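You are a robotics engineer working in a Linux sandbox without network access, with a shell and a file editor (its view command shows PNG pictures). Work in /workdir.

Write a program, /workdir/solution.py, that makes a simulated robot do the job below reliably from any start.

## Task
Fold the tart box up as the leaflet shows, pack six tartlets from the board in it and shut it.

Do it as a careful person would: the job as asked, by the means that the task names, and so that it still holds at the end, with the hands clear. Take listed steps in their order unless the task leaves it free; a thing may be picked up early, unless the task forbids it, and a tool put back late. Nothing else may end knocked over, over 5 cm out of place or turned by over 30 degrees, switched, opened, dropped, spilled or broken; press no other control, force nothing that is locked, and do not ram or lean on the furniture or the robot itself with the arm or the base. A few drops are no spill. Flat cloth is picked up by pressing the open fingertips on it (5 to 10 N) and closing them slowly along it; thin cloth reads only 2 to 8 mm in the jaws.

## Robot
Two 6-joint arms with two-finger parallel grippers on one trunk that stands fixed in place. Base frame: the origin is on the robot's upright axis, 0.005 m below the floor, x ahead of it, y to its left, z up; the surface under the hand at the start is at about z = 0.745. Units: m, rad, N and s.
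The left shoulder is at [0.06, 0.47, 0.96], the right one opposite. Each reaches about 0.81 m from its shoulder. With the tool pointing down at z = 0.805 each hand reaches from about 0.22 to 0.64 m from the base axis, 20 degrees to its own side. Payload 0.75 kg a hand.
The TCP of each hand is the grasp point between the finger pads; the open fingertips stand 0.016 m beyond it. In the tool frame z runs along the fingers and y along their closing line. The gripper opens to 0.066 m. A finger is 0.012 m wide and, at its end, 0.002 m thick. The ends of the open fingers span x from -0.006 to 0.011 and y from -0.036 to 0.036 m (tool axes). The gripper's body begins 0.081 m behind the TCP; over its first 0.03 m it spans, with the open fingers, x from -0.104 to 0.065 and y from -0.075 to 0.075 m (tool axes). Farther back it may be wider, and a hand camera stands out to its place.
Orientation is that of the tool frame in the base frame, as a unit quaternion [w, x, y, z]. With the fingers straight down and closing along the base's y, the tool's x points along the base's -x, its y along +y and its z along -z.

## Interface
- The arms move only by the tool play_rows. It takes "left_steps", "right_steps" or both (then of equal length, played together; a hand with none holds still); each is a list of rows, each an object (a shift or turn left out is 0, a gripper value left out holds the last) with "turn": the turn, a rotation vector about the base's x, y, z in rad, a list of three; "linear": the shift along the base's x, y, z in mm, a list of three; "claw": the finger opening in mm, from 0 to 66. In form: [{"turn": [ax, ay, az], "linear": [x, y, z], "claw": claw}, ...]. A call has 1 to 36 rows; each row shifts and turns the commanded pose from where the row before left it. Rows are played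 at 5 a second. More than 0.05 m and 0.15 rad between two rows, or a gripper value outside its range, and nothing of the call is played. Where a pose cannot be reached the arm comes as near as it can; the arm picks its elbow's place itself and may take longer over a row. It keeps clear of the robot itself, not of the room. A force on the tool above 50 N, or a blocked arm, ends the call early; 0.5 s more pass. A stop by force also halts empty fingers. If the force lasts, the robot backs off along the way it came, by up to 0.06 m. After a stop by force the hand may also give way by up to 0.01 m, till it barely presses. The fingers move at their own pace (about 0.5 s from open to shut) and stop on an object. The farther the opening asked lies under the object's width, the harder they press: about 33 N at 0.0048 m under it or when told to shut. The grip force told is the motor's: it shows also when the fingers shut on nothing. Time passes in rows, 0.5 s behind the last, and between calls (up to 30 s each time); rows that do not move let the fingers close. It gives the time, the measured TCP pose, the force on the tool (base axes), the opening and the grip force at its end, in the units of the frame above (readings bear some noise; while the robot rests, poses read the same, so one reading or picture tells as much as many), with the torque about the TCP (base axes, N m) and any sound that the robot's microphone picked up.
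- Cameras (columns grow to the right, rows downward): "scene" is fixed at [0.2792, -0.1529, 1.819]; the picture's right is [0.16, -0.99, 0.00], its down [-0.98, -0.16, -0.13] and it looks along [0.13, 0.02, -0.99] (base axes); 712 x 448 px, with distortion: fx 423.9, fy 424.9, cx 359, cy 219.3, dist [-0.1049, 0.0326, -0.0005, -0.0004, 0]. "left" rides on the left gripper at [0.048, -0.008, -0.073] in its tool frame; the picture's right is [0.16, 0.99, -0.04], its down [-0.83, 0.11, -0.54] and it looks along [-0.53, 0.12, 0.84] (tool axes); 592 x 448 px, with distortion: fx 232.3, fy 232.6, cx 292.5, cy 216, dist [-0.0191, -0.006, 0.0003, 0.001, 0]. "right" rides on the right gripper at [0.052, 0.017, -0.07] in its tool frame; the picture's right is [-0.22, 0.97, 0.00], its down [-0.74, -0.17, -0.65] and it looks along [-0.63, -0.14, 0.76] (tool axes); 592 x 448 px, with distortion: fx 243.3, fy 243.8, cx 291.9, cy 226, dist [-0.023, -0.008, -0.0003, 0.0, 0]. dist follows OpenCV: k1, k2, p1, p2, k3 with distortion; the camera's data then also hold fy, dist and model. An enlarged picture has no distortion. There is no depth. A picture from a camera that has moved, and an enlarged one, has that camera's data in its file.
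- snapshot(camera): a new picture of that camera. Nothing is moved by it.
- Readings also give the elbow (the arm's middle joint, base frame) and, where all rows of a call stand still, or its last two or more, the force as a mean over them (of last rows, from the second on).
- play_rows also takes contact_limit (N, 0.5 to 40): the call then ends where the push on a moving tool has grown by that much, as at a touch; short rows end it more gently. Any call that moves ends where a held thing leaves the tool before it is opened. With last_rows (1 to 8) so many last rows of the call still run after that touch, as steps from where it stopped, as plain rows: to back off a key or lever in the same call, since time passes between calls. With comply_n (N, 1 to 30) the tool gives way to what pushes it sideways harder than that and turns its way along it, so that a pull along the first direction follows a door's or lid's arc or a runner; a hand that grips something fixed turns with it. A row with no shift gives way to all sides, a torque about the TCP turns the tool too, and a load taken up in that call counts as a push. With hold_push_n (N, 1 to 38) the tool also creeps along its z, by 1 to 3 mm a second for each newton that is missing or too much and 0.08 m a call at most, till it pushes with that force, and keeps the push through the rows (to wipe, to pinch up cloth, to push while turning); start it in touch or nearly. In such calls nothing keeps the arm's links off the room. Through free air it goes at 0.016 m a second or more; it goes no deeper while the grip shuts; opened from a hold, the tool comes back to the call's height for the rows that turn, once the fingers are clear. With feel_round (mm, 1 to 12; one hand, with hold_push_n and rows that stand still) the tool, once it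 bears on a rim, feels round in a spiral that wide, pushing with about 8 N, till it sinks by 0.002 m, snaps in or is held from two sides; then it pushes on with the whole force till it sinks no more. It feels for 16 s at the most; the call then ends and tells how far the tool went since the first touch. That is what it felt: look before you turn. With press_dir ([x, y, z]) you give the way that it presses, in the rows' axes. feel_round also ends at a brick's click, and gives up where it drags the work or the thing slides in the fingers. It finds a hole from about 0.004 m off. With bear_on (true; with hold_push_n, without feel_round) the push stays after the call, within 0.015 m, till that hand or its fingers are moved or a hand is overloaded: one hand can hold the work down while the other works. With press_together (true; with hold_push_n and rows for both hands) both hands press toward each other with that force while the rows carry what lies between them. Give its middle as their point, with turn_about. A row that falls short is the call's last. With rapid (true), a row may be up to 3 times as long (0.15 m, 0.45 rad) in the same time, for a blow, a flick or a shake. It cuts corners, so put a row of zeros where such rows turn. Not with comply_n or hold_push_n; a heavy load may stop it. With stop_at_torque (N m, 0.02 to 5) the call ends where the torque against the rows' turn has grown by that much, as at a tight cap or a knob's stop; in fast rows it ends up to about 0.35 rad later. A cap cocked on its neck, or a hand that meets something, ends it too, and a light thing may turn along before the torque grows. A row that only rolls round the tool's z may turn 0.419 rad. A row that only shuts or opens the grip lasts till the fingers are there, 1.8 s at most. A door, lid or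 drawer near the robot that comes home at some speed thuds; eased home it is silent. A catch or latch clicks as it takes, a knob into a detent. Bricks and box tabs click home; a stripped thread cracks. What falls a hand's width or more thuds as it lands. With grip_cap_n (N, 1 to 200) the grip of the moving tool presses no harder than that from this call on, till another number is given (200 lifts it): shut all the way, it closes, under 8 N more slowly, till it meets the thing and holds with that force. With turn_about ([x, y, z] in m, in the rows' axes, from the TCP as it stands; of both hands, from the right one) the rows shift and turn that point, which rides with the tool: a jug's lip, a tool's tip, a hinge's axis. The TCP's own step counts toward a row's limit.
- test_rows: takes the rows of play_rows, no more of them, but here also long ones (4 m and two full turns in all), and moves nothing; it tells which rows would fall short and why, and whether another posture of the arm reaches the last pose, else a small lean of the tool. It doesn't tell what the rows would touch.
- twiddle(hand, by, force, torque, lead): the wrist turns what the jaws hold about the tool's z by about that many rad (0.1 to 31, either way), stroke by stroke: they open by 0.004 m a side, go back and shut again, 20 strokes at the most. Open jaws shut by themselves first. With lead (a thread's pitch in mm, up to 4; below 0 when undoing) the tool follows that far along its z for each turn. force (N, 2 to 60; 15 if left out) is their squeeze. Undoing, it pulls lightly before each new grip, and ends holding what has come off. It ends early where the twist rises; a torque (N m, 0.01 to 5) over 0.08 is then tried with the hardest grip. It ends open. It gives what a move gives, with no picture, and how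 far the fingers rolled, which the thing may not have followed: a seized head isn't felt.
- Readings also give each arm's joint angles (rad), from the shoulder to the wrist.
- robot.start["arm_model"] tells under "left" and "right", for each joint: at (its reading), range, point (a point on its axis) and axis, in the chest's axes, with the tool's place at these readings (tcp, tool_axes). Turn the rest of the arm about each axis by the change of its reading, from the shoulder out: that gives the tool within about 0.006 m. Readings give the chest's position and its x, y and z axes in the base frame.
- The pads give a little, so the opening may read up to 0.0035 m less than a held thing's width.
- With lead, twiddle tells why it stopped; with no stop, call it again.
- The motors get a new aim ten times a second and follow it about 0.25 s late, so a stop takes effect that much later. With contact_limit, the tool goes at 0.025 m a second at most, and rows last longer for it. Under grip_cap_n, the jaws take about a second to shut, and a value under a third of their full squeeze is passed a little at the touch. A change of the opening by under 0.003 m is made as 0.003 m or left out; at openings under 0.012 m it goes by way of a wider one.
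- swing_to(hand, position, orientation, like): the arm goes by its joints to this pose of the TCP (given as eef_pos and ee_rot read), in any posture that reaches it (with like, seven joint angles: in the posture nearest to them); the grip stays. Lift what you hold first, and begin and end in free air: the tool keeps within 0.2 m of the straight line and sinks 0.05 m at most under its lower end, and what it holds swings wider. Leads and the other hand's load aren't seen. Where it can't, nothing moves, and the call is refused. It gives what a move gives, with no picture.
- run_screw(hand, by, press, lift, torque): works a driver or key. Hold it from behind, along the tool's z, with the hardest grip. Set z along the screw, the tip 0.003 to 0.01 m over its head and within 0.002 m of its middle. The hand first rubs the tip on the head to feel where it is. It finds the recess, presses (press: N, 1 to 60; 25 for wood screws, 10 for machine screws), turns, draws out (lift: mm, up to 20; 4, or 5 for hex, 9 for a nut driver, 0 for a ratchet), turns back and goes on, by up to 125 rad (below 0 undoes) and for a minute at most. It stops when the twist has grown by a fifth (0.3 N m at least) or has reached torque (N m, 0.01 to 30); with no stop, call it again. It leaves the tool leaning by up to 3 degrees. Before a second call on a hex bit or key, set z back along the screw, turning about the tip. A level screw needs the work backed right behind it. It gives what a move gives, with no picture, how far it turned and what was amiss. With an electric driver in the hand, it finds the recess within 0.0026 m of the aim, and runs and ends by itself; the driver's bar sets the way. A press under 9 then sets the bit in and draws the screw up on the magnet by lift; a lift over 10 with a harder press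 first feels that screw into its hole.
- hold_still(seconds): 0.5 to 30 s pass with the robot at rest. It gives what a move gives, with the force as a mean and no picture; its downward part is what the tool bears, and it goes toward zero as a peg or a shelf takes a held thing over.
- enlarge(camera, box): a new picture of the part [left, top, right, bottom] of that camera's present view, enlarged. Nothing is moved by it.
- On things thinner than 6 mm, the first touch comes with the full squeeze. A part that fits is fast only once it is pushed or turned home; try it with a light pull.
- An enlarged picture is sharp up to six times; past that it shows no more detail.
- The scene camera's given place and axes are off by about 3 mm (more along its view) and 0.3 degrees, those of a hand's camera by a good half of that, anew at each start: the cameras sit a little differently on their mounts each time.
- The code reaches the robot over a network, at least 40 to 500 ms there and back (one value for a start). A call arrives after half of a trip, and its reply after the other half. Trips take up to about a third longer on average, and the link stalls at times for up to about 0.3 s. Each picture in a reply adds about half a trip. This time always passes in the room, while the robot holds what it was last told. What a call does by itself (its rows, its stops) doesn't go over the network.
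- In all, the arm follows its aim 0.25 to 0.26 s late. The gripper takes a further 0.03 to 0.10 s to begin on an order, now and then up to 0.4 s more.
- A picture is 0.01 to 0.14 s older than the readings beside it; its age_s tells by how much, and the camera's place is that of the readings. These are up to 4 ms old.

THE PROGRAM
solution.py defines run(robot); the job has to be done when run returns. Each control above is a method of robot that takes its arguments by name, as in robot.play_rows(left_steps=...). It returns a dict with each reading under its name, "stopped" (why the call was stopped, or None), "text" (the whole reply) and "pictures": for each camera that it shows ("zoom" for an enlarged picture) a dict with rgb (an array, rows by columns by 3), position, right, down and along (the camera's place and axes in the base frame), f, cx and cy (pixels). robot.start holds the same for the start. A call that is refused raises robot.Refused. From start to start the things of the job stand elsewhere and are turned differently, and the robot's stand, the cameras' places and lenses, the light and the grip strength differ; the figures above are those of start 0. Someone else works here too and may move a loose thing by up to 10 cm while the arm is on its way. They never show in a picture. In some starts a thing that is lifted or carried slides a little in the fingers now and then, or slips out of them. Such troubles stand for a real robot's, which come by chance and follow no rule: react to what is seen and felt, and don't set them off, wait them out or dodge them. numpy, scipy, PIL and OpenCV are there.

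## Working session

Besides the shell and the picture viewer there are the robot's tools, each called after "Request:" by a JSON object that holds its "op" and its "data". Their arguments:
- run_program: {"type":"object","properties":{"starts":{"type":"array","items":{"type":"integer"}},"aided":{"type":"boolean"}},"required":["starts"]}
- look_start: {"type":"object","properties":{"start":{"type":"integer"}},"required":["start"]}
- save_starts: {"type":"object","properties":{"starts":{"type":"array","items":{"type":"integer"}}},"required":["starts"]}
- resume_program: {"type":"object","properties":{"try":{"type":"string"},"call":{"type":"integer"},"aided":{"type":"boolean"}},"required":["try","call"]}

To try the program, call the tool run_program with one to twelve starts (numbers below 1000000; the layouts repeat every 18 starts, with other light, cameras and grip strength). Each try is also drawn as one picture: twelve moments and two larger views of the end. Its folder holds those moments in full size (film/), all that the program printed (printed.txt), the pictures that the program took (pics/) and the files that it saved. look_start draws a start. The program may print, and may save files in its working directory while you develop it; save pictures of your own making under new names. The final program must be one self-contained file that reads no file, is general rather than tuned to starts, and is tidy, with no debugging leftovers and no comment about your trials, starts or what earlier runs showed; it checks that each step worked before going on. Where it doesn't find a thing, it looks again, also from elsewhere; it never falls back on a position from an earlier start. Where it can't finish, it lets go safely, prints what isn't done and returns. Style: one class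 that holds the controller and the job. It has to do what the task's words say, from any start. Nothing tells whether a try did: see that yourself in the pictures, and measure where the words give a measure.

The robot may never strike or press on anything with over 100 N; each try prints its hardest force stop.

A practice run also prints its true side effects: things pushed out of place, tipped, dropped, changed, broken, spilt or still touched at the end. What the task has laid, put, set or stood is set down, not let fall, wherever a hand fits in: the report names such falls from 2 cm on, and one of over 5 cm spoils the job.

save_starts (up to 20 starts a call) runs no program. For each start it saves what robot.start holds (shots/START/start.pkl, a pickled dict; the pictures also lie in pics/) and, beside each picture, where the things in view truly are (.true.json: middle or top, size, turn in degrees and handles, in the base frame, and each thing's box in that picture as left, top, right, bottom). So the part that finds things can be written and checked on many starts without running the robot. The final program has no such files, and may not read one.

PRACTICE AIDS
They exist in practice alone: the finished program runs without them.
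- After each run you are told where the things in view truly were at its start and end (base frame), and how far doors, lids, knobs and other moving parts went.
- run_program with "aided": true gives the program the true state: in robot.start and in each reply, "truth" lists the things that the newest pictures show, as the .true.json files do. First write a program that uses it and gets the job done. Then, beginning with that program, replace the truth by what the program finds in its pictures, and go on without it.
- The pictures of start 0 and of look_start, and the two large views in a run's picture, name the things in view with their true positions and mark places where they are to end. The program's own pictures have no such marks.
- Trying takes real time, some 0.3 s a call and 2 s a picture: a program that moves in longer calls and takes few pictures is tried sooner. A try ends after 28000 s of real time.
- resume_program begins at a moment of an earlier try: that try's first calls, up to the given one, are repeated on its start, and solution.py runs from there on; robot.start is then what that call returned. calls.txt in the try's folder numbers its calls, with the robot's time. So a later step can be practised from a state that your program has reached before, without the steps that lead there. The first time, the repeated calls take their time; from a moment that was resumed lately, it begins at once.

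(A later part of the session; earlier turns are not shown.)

```bash
cd /workdir && ls && ls src dev runs | head -100 && wc -l src/* dev/*
```

```text
__pycache__
dev
last.sh
mk.sh
mont.py
pics
runs
shots
solution.py
src
start0
dev:
e1.py
e2.py
e3.py
e4.py
e5.py
e6.py
f1.py
harness.py
lib0.py
lib1.py
lib2.py
off.py
ov.py
plan_plot.py
sysid.py
t_cal.py
vis0.py
x1.py
x2.py
x3.py

runs:
001_start0
003_start0
004_start0
005_start0
006_start0
007_start0
008_start0
009_start0
010_start0
011_start0
012_start0
013_start0
014_start12
015_start12
016_start12
017_start12
018_start12
019_start12
020_start12
021_start12
022_start12
023_start12
024_start12
025_start12
026_start12
027_start12
028_start12
029_start12
030_start12
031_start12
032_start12
033_start12

src:
a_head.py
b_vis.py
c_ctl.py
d_fold.py
e_front.py
  148 src/a_head.py
  122 src/b_vis.py
  333 src/c_ctl.py
   93 src/d_fold.py
   27 src/e_front.py
   15 dev/e1.py
   23 dev/e2.py
   24 dev/e3.py
   21 dev/e4.py
   11 dev/e5.py
   13 dev/e6.py
   49 dev/f1.py
   59 dev/harness.py
   89 dev/lib0.py
   16 dev/lib1.py
   71 dev/lib2.py
    8 dev/off.py
   11 dev/ov.py
   18 dev/plan_plot.py
   28 dev/sysid.py
   21 dev/t_cal.py
   55 dev/vis0.py
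   13 dev/x1.py
   15 dev/x2.py
    8 dev/x3.py
 1291 total
```

```bash
cd /workdir && cat src/a_head.py src/b_vis.py
```

```text
"""Fold the tart box, pack six tartlets in it and shut it."""
import cv2
import numpy as np
from scipy.spatial.transform import Rotation


def vec(*values):
    return np.array(values, float)


def unit(v):
    v = np.asarray(v, float)
    return v / (np.linalg.norm(v, axis=-1, keepdims=True) + 1e-12)


def sin(degrees):
    return np.sin(np.radians(degrees))


def cos(degrees):
    return np.cos(np.radians(degrees))


def bearing(v):
    return np.degrees(np.arctan2(v[1], v[0]))


def turn(rotation_vector):
    return Rotation.from_rotvec(rotation_vector).as_matrix()


def about(axis, degrees):
    return turn(np.radians(degrees) * np.asarray(axis, float))


def rotvec(matrix):
    return Rotation.from_matrix(matrix).as_rotvec()


def tool_axes(along, closing):
    """The tool's orientation from the way its fingers point and the line they close on."""
    z = unit(along)
    y = unit(closing - z * (closing @ z))
    return np.c_[np.cross(y, z), y, z]


X, Y, Z = np.eye(3)
HANDS = ("left", "right")

# The arms. All lengths in this program are in mm.
SHOULDER = {"left": vec(60, 470, 960), "right": vec(60, -470, 960)}
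JOINT_SIGN = {"left": vec(-1, 1, 1, -1, 1, -1), "right": np.ones(6)}
UPPER_ARM, FOREARM, HAND, ELBOW_CRANK = 305.85, 300.0, 199.8, 0.196
JOINT_LOW = vec(-3.054, -1.815, 0.035, -3.054, -1.83, -3.054)
JOINT_HIGH = vec(3.054, 1.22, 3.106, 3.054, 2.199, 3.054)
JOINT_STICTION = vec(3.8, 12.5, 8.5, 3, 2.5, 5) / 1000          # rad
JOINT_STIFFNESS = vec(90, 235, 220, 70, 130, 25) * 1000         # N mm / rad


def forward(hand, q):
    """The TCP's place and axes, and the Jacobian of its place and turn."""
    swivel = turn(Z * q[0])
    elbow = SHOULDER[hand] + swivel @ turn(Y * (q[1] + ELBOW_CRANK)) @ Z * UPPER_ARM
    forearm = swivel @ turn(Y * (q[1] + q[2])) @ turn(Z * q[3])
    wrist = elbow + forearm[:, 2] * FOREARM
    axes = forearm @ turn(Y * q[4]) @ turn(Z * q[5])
    tcp = wrist + axes[:, 2] * HAND
    spins = np.array([Z, swivel[:, 1], swivel[:, 1], forearm[:, 2], forearm[:, 1], axes[:, 2]])
    pivots = np.array([SHOULDER[hand], SHOULDER[hand], elbow, wrist, wrist, wrist])
    return tcp, axes, spins, pivots


def inverse(hand, tcp, axes):
    """The joint angles for a TCP pose, or None beyond the arm's length."""
    wrist = tcp - axes[:, 2] * HAND - SHOULDER[hand]
    c = (wrist @ wrist - UPPER_ARM ** 2 - FOREARM ** 2) / (2 * UPPER_ARM * FOREARM)
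    if abs(c) > 1:
        return None
    bend = np.arccos(c)
    swivel = np.arctan2(wrist[1], wrist[0])
    lift = np.arctan2(np.hypot(*wrist[:2]), wrist[2]) - np.arctan2(FOREARM * np.sin(bend), UPPER_ARM + FOREARM * c)
    m = (turn(Z * swivel) @ turn(Y * (lift + bend))).T @ axes
    return vec(swivel, lift - ELBOW_CRANK, bend + ELBOW_CRANK, np.arctan2(m[1, 2], m[0, 2]),
               np.arccos(np.clip(m[2, 2], -1, 1)), np.arctan2(m[2, 1], -m[2, 0]))


# The blank, laid flat: x runs across it, y from the front wall to the lid, and the origin is under the
# middle of the base. Each panel: its parent, the way out over its crease, the crease's distance, its corners.
CARD = 3.2


def strip(near_half, near, far_half, far):
    return [(-near_half, near), (near_half, near), (far_half, far), (-far_half, far)]


PANELS = {
    "base": (None, Y, 0, strip(96.5, -86.5, 96.5, 86.5)),
    "front wall": ("base", -Y, 86.5, strip(98.1, -86.5, 98.1, -133.5)),
    "wall top": ("front wall", -Y, 133.5, strip(93.8, -133.5, 93.5, -140.5)),
    "inner wall": ("wall top", -Y, 140.5, strip(93.5, -140.5, 90.8, -185.3)),
    "back wall": ("base", Y, 86.5, strip(96.6, 86.5, 96.6, 134.3)),
    "lid": ("back wall", Y, 134.3, strip(92.7, 134.3, 92.7, 297)),
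    "lid flap": ("lid", Y, 297, strip(87.6, 297, 75.3, 336)),
}
SIDES = {-1: "left", 1: "right"}
for _sign, _side in SIDES.items():
    for _name, _parent, _out, _crease, _corners in (
            ("side", "base", X * _sign, 96.5, [(96.5, -83.5), (143.7, -83.5), (143.7, 83.5), (96.5, 83.5)]),
            ("front ear", _side + " side", -Y, 83.3, [(100.3, -83.3), (100.3, -143), (131.4, -143), (141.7, -123.2), (141.7, -83.3)]),
            ("back ear", _side + " side", Y, 83.3, [(100.3, 83.3), (100.3, 138), (131.5, 138), (141.7, 117.8), (141.7, 83.3)]),
            ("tab", "inner wall", -Y, 185.3, [(35.5, -185.3), (38, -188.3), (68.5, -188.3), (71, -185.3)]),
            ("lid wing", "lid", X * _sign, 92.7, [(92.7, 138), (107, 146.7), (115, 155), (123.3, 167.5), (131.3, 183.5),
                                                 (131.3, 275), (92.7, 290.5)])):
        PANELS[_side + " " + _name] = (_parent, _out, _crease, [(x * _sign, y) for x, y in _corners])
CREASES = [name for name in PANELS if name != "base" and not name.endswith("tab")]


def panel_frames(angles):
    """For each panel, the turn and shift that take it from the flat blank to the box with these crease angles."""
    frames = {"base": (np.eye(3), np.zeros(3))}
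    for name, (parent, out, crease, _) in list(PANELS.items())[1:]:
        axes, shift = frames[parent]
        if angles.get(name):
            fold, pivot = about(vec(out[1], -out[0], 0), angles[name]), out * crease + Z * CARD / 2
            axes, shift = axes @ fold, shift + axes @ (pivot - fold @ pivot)
        frames[name] = axes, shift
    return frames


def panel_edges(corners):
    """Start, end and outward normal of each edge of a convex panel, halfway through the card."""
    start = np.c_[corners, np.full(len(corners), CARD / 2)]
    end = np.roll(start, -1, 0)
    out = unit(np.cross(end - start, Z))
    return start, end, out * np.sign(((start - start.mean(0)) * out).sum(1))[:, None]


def rim_points(spacing=4.0):
    """Points along all panels' edges: panel number, place and outward normal."""
    found = []
    for number, panel in enumerate(PANELS.values()):
        for a, b, out in zip(*panel_edges(panel[3])):
            count = int(np.linalg.norm(b - a) / spacing) - 1
            found += [(number, a + (b - a) * (k + 1) / (count + 1), out) for k in range(count)]
    return [np.array(column) for column in zip(*found)]


RIM_PANEL, RIM_POINT, RIM_OUT = rim_points()


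def project(picture, points):
    """Pixels of points given in the camera's own axes."""
    depth = np.maximum(points[..., 2], 1)
    x, y = points[..., 0] / depth, points[..., 1] / depth
    k = picture.get("dist", np.zeros(5))
    r2 = np.minimum(x * x + y * y, 4)
    radial = 1 + r2 * (k[0] + r2 * (k[1] + r2 * k[4]))
    x, y = (x * radial + 2 * k[2] * x * y + k[3] * (r2 + 2 * x * x),
            y * radial + 2 * k[3] * x * y + k[2] * (r2 + 2 * y * y))
    return np.stack([picture["cx"] + picture["f"] * x, picture["cy"] + picture.get("fy", picture["f"]) * y], -1)


def sample(image, pixels):
    pixels = pixels.astype(np.float32)
    return cv2.remap(image, pixels[..., 0], pixels[..., 1], cv2.INTER_LINEAR)


def greenness(colours):
    return np.log((colours[..., 1] + 8) / (colours[..., 0] + 8))


def place_points(frames, panel, points):
    axes, shifts = (np.array(column) for column in zip(*frames.values()))
    return np.einsum("nij,nj->ni", axes[panel], points) + shifts[panel]


def meets_box(frames, eye, rays):
    """Which of the rays from the eye (box frame) meet the box."""
    hit = np.zeros(len(rays), bool)
    for name, (axes, shift) in frames.items():
        start, _, out = panel_edges(PANELS[name][3])
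        origin, ways = (eye - shift) @ axes, rays @ axes
        for level in (0, CARD / 2, CARD):
            at = origin + ways * ((level - origin[2]) / (ways[:, 2] + 1e-9))[:, None]
            hit |= (at @ out.T - (start * out).sum(1) < 0.2).all(1)
    return hit


def match_outline(picture, eye, axes, angles, reach):
    """Look, within `reach` pixels of the box's expected outline, for where card borders on table.

    eye and axes are the camera's, in the box frame. Returns the outline's points (panel, flat place), the pixels and
    normals found for them, and how many points that should have shown were missed.
    """
    frames = panel_frames(angles)
    turned = np.array([frame[0] for frame in frames.values()])[RIM_PANEL]
    middle = place_points(frames, RIM_PANEL, RIM_POINT)
    out = np.einsum("nij,nj->ni", turned, RIM_OUT)
    across = unit(np.cross(middle - eye, np.cross(out, turned[:, :, 2])))
    across *= np.sign((across * out).sum(1))[:, None]
    flat = RIM_POINT + Z * CARD / 2 * np.sign((across * turned[:, :, 2]).sum(1))[:, None]
    rays = place_points(frames, RIM_PANEL, flat) - eye
    far = np.linalg.norm(rays, axis=1)[:, None]
    pixel = project(picture, rays @ axes)
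    height, width = picture["rgb"].shape[:2]
    keep = (rays @ axes[:, 2] > 0.5 * far[:, 0]) & (pixel > 4).all(1) & (pixel < (width - 5, height - 5)).all(1)
    for step in (2, 5):
        keep[keep] = ~meets_box(frames, eye, (rays + across * far * step / picture["f"])[keep])
    if keep.sum() < 5:
        return None
    tangent = unit(project(picture, (rays + np.cross(out, turned[:, :, 2])) @ axes) - pixel)
    normal = np.c_[tangent[:, 1], -tangent[:, 0]]
    normal *= np.sign(((project(picture, (rays + across) @ axes) - pixel) * normal).sum(1))[:, None]
    pixel, normal = pixel[keep], normal[keep]

    steps = np.arange(-reach - 4, reach + 4.1, 0.5)
    colours = sample(picture["smooth"], pixel[:, None] + normal[:, None] * steps[:, None])
    band = cv2.blur(colours, (5, 1))
    inner, outer = band[:, 2:-14], band[:, 14:-2]
    level = np.percentile(colours[..., 1], 90)
    rise = greenness(outer) - greenness(inner)
    valid = (rise > 0.07) & (inner[..., 1] > 0.42 * level) & (inner[..., 0] > 0.8 * outer[..., 0]) & (outer[..., 1] > 0.25 * level)
    if valid.any():
        valid &= greenness(inner) > np.median(greenness(inner)[valid]) - 0.13
    white = cv2.GaussianBlur(colours[..., 0] - 0.5 * colours[..., 1], (5, 1), 1)
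    fall = (white[:, 6:-10] - white[:, 10:-6]) / (inner[..., 1] + 20)
    best = np.clip((fall * valid).argmax(1), 1, fall.shape[1] - 2)
    rows = np.arange(len(best))
    a, b, c = fall[rows, best - 1], fall[rows, best], fall[rows, best + 1]
    found = valid[rows, best] & (b >= np.maximum(a, c)) & (b > 0.02)
    offset = steps[best + 8] + 0.25 * (a - c) / np.minimum(a - 2 * b + c, -1e-9)
    missed = ~found & (colours[:, len(steps) // 2 - 8:len(steps) // 2 + 9, 1].min(1) > 0.42 * level)
    return dict(panel=RIM_PANEL[keep][found], flat=flat[keep][found], normal=normal[found],
                pixel=(pixel + normal * offset[:, None])[found], missed=RIM_PANEL[keep][missed])


def outline_errors(picture, eye, axes, angles, match):
    points = place_points(panel_frames(angles), match["panel"], match["flat"])
    return ((project(picture, (points - eye) @ axes) - match["pixel"]) * match["normal"]).sum(1)


def fit_outline(pictures, model, start, spread, reaches, prior=None):
    """Adjust parameters till the box's outline fits the pictures.

    model(parameters, picture) gives the camera's place and axes in the box frame, and the crease angles. `spread` is
    how far each parameter may be from `prior`. Returns the parameters, their spread afterwards, and for each panel the
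    number of outline points that fit and that don't.
    """
    x = np.array(start, float)
    prior = x.copy() if prior is None else prior
    normal_matrix = np.eye(len(x))
    for reach in reaches:
        matches = [(picture, match_outline(picture, *model(x, picture), reach)) for picture in pictures]
        matches = [(picture, match) for picture, match in matches if match]

        def errors(p):
            return np.concatenate([[]] + [outline_errors(picture, *model(p, picture), match) for picture, match in matches])

        error = errors(x)
        slope = np.array([(errors(x + step * 1e-3) - error) * 1e3 for step in np.diag(spread)]).T
        for scale in (reach, reach / 2, reach / 3, reach / 4):
            weight = 1 / (1 + (error / scale) ** 2) ** 2 / max(1, reach / 4) ** 2
            normal_matrix = slope.T @ (slope * weight[:, None]) + np.eye(len(x))
            change = -np.linalg.solve(normal_matrix, slope.T @ (weight * error) + (x - prior) / spread)
            x, error = x + change * spread, error + slope @ change
    panel, missed = (np.concatenate([[]] + [match[key] for _, match in matches]).astype(int) for key in ("panel", "missed"))
    close = abs(errors(x)) < 1.5
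    fit_outline.last = matches, errors(x)  # DEV
    good, bad = (np.bincount(p, minlength=len(PANELS)) for p in (panel[close], np.r_[panel[~close], missed]))
    return x, spread * np.sqrt(np.diag(np.linalg.inv(normal_matrix))), good, bad
```

```bash
cd /workdir && cat src/c_ctl.py
```

```text
class Trouble(Exception):
    """A step did not go as it should."""


def gravity_sag(hand, q):
    """How far each joint gives under the arm's weight."""
    _, axes, spins, pivots = forward(hand, q)
    links = (unit(pivots[2] - pivots[1]), unit(pivots[3] - pivots[2]), axes[:, 2])
    gives = (vec(0, 13, 0, 0, 0, 0), vec(0, 9, 10, 0, 0, 0), vec(0, 3, 3, 6, 6, 0))
    return (sum(spins @ np.cross(link, -Z) * give for link, give in zip(links, gives)) + vec(0, 0, 3, 0, 2, 0)) / 1000


def waypoint(at, axes, claw, finger=0, gap=None, push=(0, 0, 0), speed=20.0):
    """A fingertip (finger -1 or 1, 0 for midway) at a place, pushing with a force, reached at `speed` mm a row."""
    tip = vec(3, finger * ((claw if gap is None else gap) / 2 + 1), 16)
    return dict(tcp=at - axes @ tip, axes=axes, tip=tip, claw=float(claw), push=np.asarray(push, float), speed=speed)


PLINTH_EDGE, PLINTH_TOP = 181.0, 875.0
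HAND_HULL = np.array([(x, y, z) for x, half, z in ((3, 36, 16), (-25, 70, -75), (25, 70, -75), (-25, 70, -115), (25, 70, -115),
                                                   (-115, 25, -100), (-115, 25, -145), (50, 25, -70), (-30, 35, -200), (30, 35, -200))
                      for y in (-half, half)], float)
HAND_BALLS = np.array([(3, 0, 0, 20), (0, -25, -45, 35), (0, 25, -45, 35), (0, -55, -95, 32), (0, 0, -95, 35), (0, 55, -95, 32),
                       (-85, 0, -122, 38), (57, 0, -78, 28), (0, 0, -150, 48), (0, 0, -200, 48)], float)
LANE = (300.0, 410.0)
ARM_ERRORS = vec(*[2.5] * 6, 8, 8, 8, 1.5, 1.5, 1.5, 0.2, 0.2, 0.2)
CELL = 4.0
GRID = np.dstack(np.meshgrid(np.arange(60, 900, CELL), np.arange(-600, 1000, CELL), indexing="ij"))


class TartBoxJob:
    def __init__(self, robot):
        self.robot = robot
        self.reading = robot.start
        self.errors = {hand: np.zeros(15) for hand in HANDS}    # joint zeros, base shift, camera shift and turn
        self.commanded = {hand: self.read_pose(hand) for hand in HANDS}
        self.wanted = {hand: self.pose(hand) for hand in HANDS}
        self.claw = {hand: None for hand in HANDS}
        self.push = {hand: np.zeros(3) for hand in HANDS}
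        self.lead = {hand: np.outer((1, -1), JOINT_STICTION) for hand in HANDS}    # of the command, going up and down
        self.heading = {hand: np.zeros(6) for hand in HANDS}
        self.table = 745.0
        self.box = np.zeros(3)                                  # x, y, yaw
        self.angles = dict.fromkeys(CREASES, 0.0)
        self.scene_error = np.zeros(6)

    # ---- Arms

    def call(self, control, **arguments):
        reply = getattr(self.robot, control)(**arguments)
        if "left_eef_pos" in reply:
            self.reading = reply
        return reply

    def read_pose(self, hand):
        w, x, y, z = self.reading[hand + "_ee_rot"]
        return np.array(self.reading[hand + "_eef_pos"]) * 1000, Rotation.from_quat([x, y, z, w]).as_matrix()

    def motors(self, hand):
        coarse = np.delete(self.reading[hand + "_joint angles"], 2) * JOINT_SIGN[hand]
        fine = inverse(hand, *self.read_pose(hand))
        return fine if fine is not None and abs(fine - coarse).max() < 0.02 else coarse

    def pose(self, hand, motors=None, errors=None):
        """Where the TCP truly is."""
        errors = self.errors[hand] if errors is None else errors
        tcp, axes = forward(hand, (self.motors(hand) if motors is None else motors) + np.radians(errors[:6]))[:2]
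        return tcp + errors[6:9], axes

    def gap(self, hand):
        return self.reading[hand + "_finger_gap"] * 1000

    def joints(self, hand, tcp, axes, margin=0.0):
        """The motor angles that truly give this pose, or None where the arm can't take it."""
        q = inverse(hand, tcp - self.errors[hand][6:9], axes)
        if q is None:
            return None
        q = q - np.radians(self.errors[hand][:6])
        usable = (q > JOINT_LOW + margin).all() and (q < JOINT_HIGH - margin).all() and min(q[2], q[4]) > 0.26 + margin
        return q if usable else None

    def can_reach(self, hand, point, margin=0.15):
        q = self.joints(hand, point["tcp"], point["axes"], margin)
        if q is None:
            return False
        for tcp, axes in (forward(hand, q)[:2], (point["tcp"], point["axes"])):
            hull = tcp + HAND_HULL @ axes.T
            if ((hull[:, 0] < PLINTH_EDGE + 40 * margin) & (hull[:, 2] < PLINTH_TOP)).any():
                return False
        return True

    def room(self, hand, point):
        """How far a hand at this waypoint stays from the other hand."""
        tcp, axes = self.wanted[HANDS[hand == "left"]]
        own, other = point["tcp"] + HAND_BALLS[:, :3] @ point["axes"].T, tcp + HAND_BALLS[:, :3] @ axes.T
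        return (np.linalg.norm(own[:, None] - other, axis=2) - HAND_BALLS[:, 3:] - HAND_BALLS[:, 3]).min()

    def best_way(self, hand, ways):
        """Of several ways to do a thing: one within reach, clear of the other hand, with little turning of the wrist."""
        def cost(way):
            if not all(self.can_reach(hand, point, 0.0) for point in way):
                return np.inf
            wrist = abs(self.joints(hand, way[0]["tcp"], way[0]["axes"]) - self.motors(hand)).max()
            tight = not all(self.can_reach(hand, point) for point in way)
            return 3 * wrist + 20 * tight + 40 * np.hypot(*way[0]["axes"][:2, 2]) - min(70, *(self.room(hand, point) for point in way))

        return min(ways, key=cost)

    def row(self, hand, q, claw, push):
        """The rows that bring the joints to q, allowing for their sag, their friction and the push wanted."""
        tcp, _, spins, pivots = forward(hand, q)
        strain = np.cross(spins, tcp - pivots) @ push / JOINT_STIFFNESS
        lead = (self.lead[hand] * (1 + np.outer((1, -1), self.heading[hand]))).mean(0)
        tcp, axes = forward(hand, q - gravity_sag(hand, q) + lead + strain)[:2]
        shift, spin = tcp - self.commanded[hand][0], rotvec(axes @ self.commanded[hand][1].T)
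        count = int(max(np.linalg.norm(shift) / 49, np.linalg.norm(spin) / 0.148)) + 1
        rows = [{"linear": list(shift / count), "turn": list(spin / count)} for _ in range(count)]
        if claw != self.claw[hand]:
            rows[0]["claw"] = claw
        self.commanded[hand], self.claw[hand] = (tcp, axes), claw
        return rows

    def path(self, hand, way):
        """Joint angles, opening and push, row by row. A waypoint with no speed is reached by the joints' own way."""
        (tcp, axes), push = self.wanted[hand], self.push[hand]
        q = self.joints(hand, tcp, axes)
        steps = [(self.motors(hand) if q is None else q, self.claw[hand], push)]
        for point in way:
            begin, q0 = tcp + axes @ point["tip"], steps[-1][0]
            shift, spin = point["tcp"] + point["axes"] @ point["tip"] - begin, rotvec(point["axes"] @ axes.T)
            q1 = self.joints(hand, point["tcp"], point["axes"])
            if q1 is None:
                raise Trouble(f"the {hand} arm can't reach there")
            if point["speed"]:
                count = int(max(np.linalg.norm(shift) / point["speed"], np.linalg.norm(spin) / 0.1)) + 1
            else:
                count = int(max(np.linalg.norm(shift) / 40, np.linalg.norm(spin) / 0.13, abs(q1 - q0).max() / 0.18)) + 1
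            eased = point is way[-1] and np.linalg.norm(shift) > 8 * count
            for part in np.r_[1:count, [count - 0.4, count - 0.1] if eased else [], count] / count:
                now = turn(spin * part) @ axes
                q = self.joints(hand, begin + shift * part - now @ point["tip"], now) if point["speed"] else q0 + (q1 - q0) * part
                if q is None or abs(q - steps[-1][0]).max() > 1:
                    raise Trouble(f"the {hand} arm can't follow that way")
                steps.append((q, point["claw"], push + (point["push"] - push) * part))
            tcp, axes, push = point["tcp"], point["axes"], point["push"]
        return steps

    def move(self, left=(), right=(), **options):
        """Take one hand or both through waypoints."""
        ways = {hand: list(way) for hand, way in zip(HANDS, (left, right)) if len(way)}
        paths = {hand: self.path(hand, way) for hand, way in ways.items()}
        rows = {hand: [] for hand in ways}
        for hand, path in paths.items():
            if path[-1][1] != path[-2][1]:
                path.append(path[-1])
            # The fingers answer a row sooner than the arm does, so they are told a row later.
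            for (q_before, claw, _), (q, _, push) in zip(path, path[1:]):
                self.heading[hand] = np.clip(self.heading[hand] + (q - q_before) / 0.002, -1, 1)
                rows[hand] += self.row(hand, q, claw, push)
            last = ways[hand][-1]
            self.wanted[hand], self.push[hand] = (last["tcp"], last["axes"]), last["push"]
        length = max(map(len, rows.values()))
        for first in range(0, length, 36):
            part = {hand + "_steps": (own + [{"linear": [0, 0, 0]}] * length)[first:min(first + 36, length)]
                    for hand, own in rows.items()}
            reply = self.call("play_rows", **part, **options)
            if reply["stopped"] or "out of reach" in reply["text"]:
                for hand in ways:
                    self.commanded[hand], self.wanted[hand] = self.read_pose(hand), self.pose(hand)
                    self.push[hand], self.claw[hand] = np.zeros(3), None
                raise Trouble(reply["stopped"] or "an arm fell short")

    def settle(self, hand, way, within=1.5, **options):
        """Move through free air, then nudge the joints that friction has left off their aim."""
        for _ in range(4):
            self.move(**{hand: way}, **options)
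            off = self.joints(hand, *self.wanted[hand]) - self.motors(hand)
            heading, usual = self.heading[hand], np.outer((1, -1), JOINT_STICTION)
            learnt = np.array([heading == 1, heading == -1]) * off * np.where(off * heading > 0, 0.7, 0.4)
            self.lead[hand] = np.clip(self.lead[hand] + learnt, usual - 0.012, usual + 0.012)
            if np.linalg.norm(self.pose(hand)[0] - self.wanted[hand][0]) < within:
                return
            self.heading[hand], way = np.where(abs(off) > 0.001, np.sign(off), 0), way[-1:]

    def wake(self, hand):
        """Make the arm's commanded pose a known one."""
        tcp, axes = self.read_pose(hand)
        x, y, z, w = Rotation.from_matrix(axes).as_quat()
        self.call("swing_to", hand=hand, position=list(tcp / 1000), orientation=[w, x, y, z],
                  like=list(self.reading[hand + "_joint angles"]))
        self.commanded[hand], self.wanted[hand] = (tcp, axes), self.pose(hand)

    # ---- Seeing

    def picture(self, camera, reply=None):
        picture = dict((reply or self.call("snapshot", camera=camera))["pictures"][camera], camera=camera)
        picture["smooth"] = cv2.GaussianBlur(picture["rgb"].astype(np.float32), (0, 0), 0.7)
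        eye, axes = np.array(picture["position"]) * 1000, np.c_[picture["right"], picture["down"], picture["along"]]
        if camera in HANDS:
            tcp, tool = self.read_pose(camera)
            picture["motors"], eye, axes = self.motors(camera), (eye - tcp) @ tool, tool.T @ axes
        picture["mount"] = eye, axes
        return picture

    def camera(self, picture, errors=None):
        """The true place and axes of the camera that took a picture."""
        eye, axes = picture["mount"]
        if picture["camera"] not in HANDS:
            errors = self.scene_error if errors is None else errors
            return eye + errors[:3], turn(np.radians(errors[3:])) @ axes
        errors = self.errors[picture["camera"]] if errors is None else errors
        tcp, tool = self.pose(picture["camera"], picture["motors"], errors)
        return tcp + tool @ (eye + errors[9:12]), tool @ turn(np.radians(errors[12:])) @ axes

    def box_frame(self, box=None):
        x, y, yaw = self.box if box is None else box
        return vec(x, y, self.table), about(Z, yaw)

    def seen_from_box(self, camera, box=None):
        origin, axes = self.box_frame(box)
        return (camera[0] - origin) @ axes, axes.T @ camera[1]

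    def top_view(self, picture, height=0.0):
        """The picture laid onto GRID, at a height over the table."""
        eye, axes = self.camera(picture)
        points = (np.dstack([GRID, np.full(GRID.shape[:2], self.table + height)]) - eye) @ axes
        return sample(picture["smooth"], project(picture, points)) * (points[..., 2:] > 0.5 * np.linalg.norm(points, axis=2)[..., None])

    def table_and_card(self, picture):
        """Which cells of GRID show bare table, and which show something white."""
        view = self.top_view(picture)
        green, light = greenness(view), view[..., 1]
        middle = (abs(GRID - (470, 200)) < (200, 500)).all(2) & (light > 60)
        table_green = np.percentile(green[middle], 85)
        table_light = np.median(light[middle & (abs(green - table_green) < 0.04)])
        bright = middle & (light > table_light) & (green < table_green - 0.08) & (green > table_green - 0.4)
        card_green = np.median(green[bright]) if bright.any() else table_green - 0.25
        share = (green - card_green) / (table_green - card_green)
        return (share > 0.55) & (light > 0.45 * table_light), (abs(share) < 0.45) & (light > 0.75 * table_light)

    def search_box(self, picture, yaws):
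        """The place and yaw at which the box's plan best covers something white with table around it."""
        table, card = (mask.astype(np.float32) for mask in self.table_and_card(picture))
        frames, best = panel_frames(self.angles), (-np.inf, None)
        for yaw in yaws:
            shape = np.zeros((191, 191), np.float32)
            for name, (axes, shift) in frames.items():
                corners = (panel_edges(PANELS[name][3])[0] @ axes.T + shift) @ about(Z, yaw).T
                cv2.fillConvexPoly(shape, np.round(corners[:, 1::-1] / CELL + 95).astype(np.int32), 1)
            border = cv2.dilate(shape, np.ones((9, 9))) - shape
            score = sum(cv2.filter2D(image, -1, kernel, borderType=cv2.BORDER_CONSTANT)
                        for image, kernel in ((0.3 * card - 2 * table, shape), (table - 3 * card, border)))
            if score.max() > best[0]:
                best = score.max(), vec(*GRID[np.unravel_index(score.argmax(), score.shape)], yaw)
        return best[1]

    def find_blank(self, picture):
        """Find the flat blank in a scene picture; its known size also gives the table's height."""
        def model(x, _):
            eye, axes = self.seen_from_box(self.camera(picture), x[:3])
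            return eye - Z * x[3], axes, {}

        guess = np.r_[self.search_box(picture, np.arange(-180, 180, 3)), 0]
        x, _, good, bad = fit_outline([picture], model, guess, vec(15, 15, 4, 8), (8, 5, 3, 2))
        self.box, self.table = x[:3], self.table + x[3]
        return good.sum(), bad.sum()

    def calibration_views(self, hand, count):
        """Poses from which the hand's camera sees the blank, picked to tell the most about the arm's errors."""
        origin, box_axes = self.box_frame()
        marks = origin + RIM_POINT[(abs(RIM_POINT[:, :2] - (0, 75)) > (120, 255)).any(1)][::5] @ box_axes.T
        picture, random, options = self.picture(hand, self.robot.start), np.random.default_rng(0), []
        for _ in range(6000):
            at = vec(random.uniform(*LANE), origin[1] + random.uniform(-330, 330), self.table + random.uniform(100, 170))
            along = unit(origin + box_axes @ vec(random.uniform(-90, 90), random.uniform(-170, 300), 0) - at - Z * 90)
            point = waypoint(at, tool_axes(along, about(Z, random.uniform(0, 360))[0]), 66, speed=0)
            if along[2] > -cos(42) or at[0] - 200 * along[0] > LANE[1] + 50 or not self.can_reach(hand, point, 0.3):
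                continue
            picture["motors"] = self.joints(hand, point["tcp"], point["axes"])
            cameras = [self.camera(picture, errors) for errors in np.r_[np.zeros((1, 15)), np.diag(ARM_ERRORS) / 100]]
            pixels = np.array([project(picture, (marks - eye) @ axes) for eye, axes in cameras])
            shown = (abs(pixels[0] - (296, 105)) < (270, 85)).all(1) & (unit(marks - cameras[0][0]) @ cameras[0][1][:, 2] > 0.6)
            if shown.sum() >= 14:
                slope = (pixels[1:] - pixels[0])[:, shown].reshape(15, -1) * 100 / np.sqrt(shown.sum())
                options.append((slope @ slope.T, picture["motors"], point))
            if len(options) == 150:
                break
        known, chosen = np.eye(15), []
        for _ in range(min(count, len(options))):
            chosen.append(options.pop(int(np.argmax([np.linalg.slogdet(known + option[0])[1] for option in options]))))
            known += chosen[-1][0]
        q = self.motors(hand)
        while chosen:
            _, q, point = chosen.pop(int(np.argmin([abs(option[1] - q).max() for option in chosen])))
            yield point

    def calibrate(self, hand, count):
        """Learn the arm's errors from pictures of the flat blank."""
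        def model(errors, picture):
            return *self.seen_from_box(self.camera(picture, errors)), {}

        pictures = []
        for point in list(self.calibration_views(hand, count)):
            self.move(**{hand: [point, point]})
            pictures.append(self.picture(hand))
        errors, spread, good, bad = fit_outline(pictures, model, self.errors[hand], ARM_ERRORS, (40, 30, 20, 12, 6, 3, 3), np.zeros(15))
        self.errors[hand] = errors
        self.wanted[hand] = self.pose(hand)
        print(hand, errors.round(2), spread.round(2), good.sum(), bad.sum())  # DEV

    def park(self, hand):
        at = vec(300, 720 if hand == "left" else -380, self.table + 230)
        self.move(**{hand: [waypoint(at, tool_axes(-Z, Y), 66, speed=0)]})

    def at(self, place, along, closing, claw, box=None, push=(0, 0, 0), **more):
        """A waypoint given in the box's frame."""
        origin, axes = self.box_frame(box)
        return waypoint(origin + axes @ place, axes @ tool_axes(along, closing), claw, push=axes @ push, **more)

    def look(self, hand, loose=(), shift=8.0):
        """Correct the box's place, and the angles of the loose creases (name: how far each may be off)."""
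        loose = dict(loose)

        def model(x, picture):
            return *self.seen_from_box(self.camera(picture), x[:3]), {**self.angles, **dict(zip(loose, x[3:]))}

        start = np.r_[self.box, [self.angles[name] for name in loose]]
        x, spread, good, bad = fit_outline([self.picture(hand)], model, start, vec(shift, shift, shift / 4, *loose.values()), (20, 12, 8, 4, 3))
        self.box = x[:3]
        self.angles.update(zip(loose, x[3:]))
        return spread, good, bad
```

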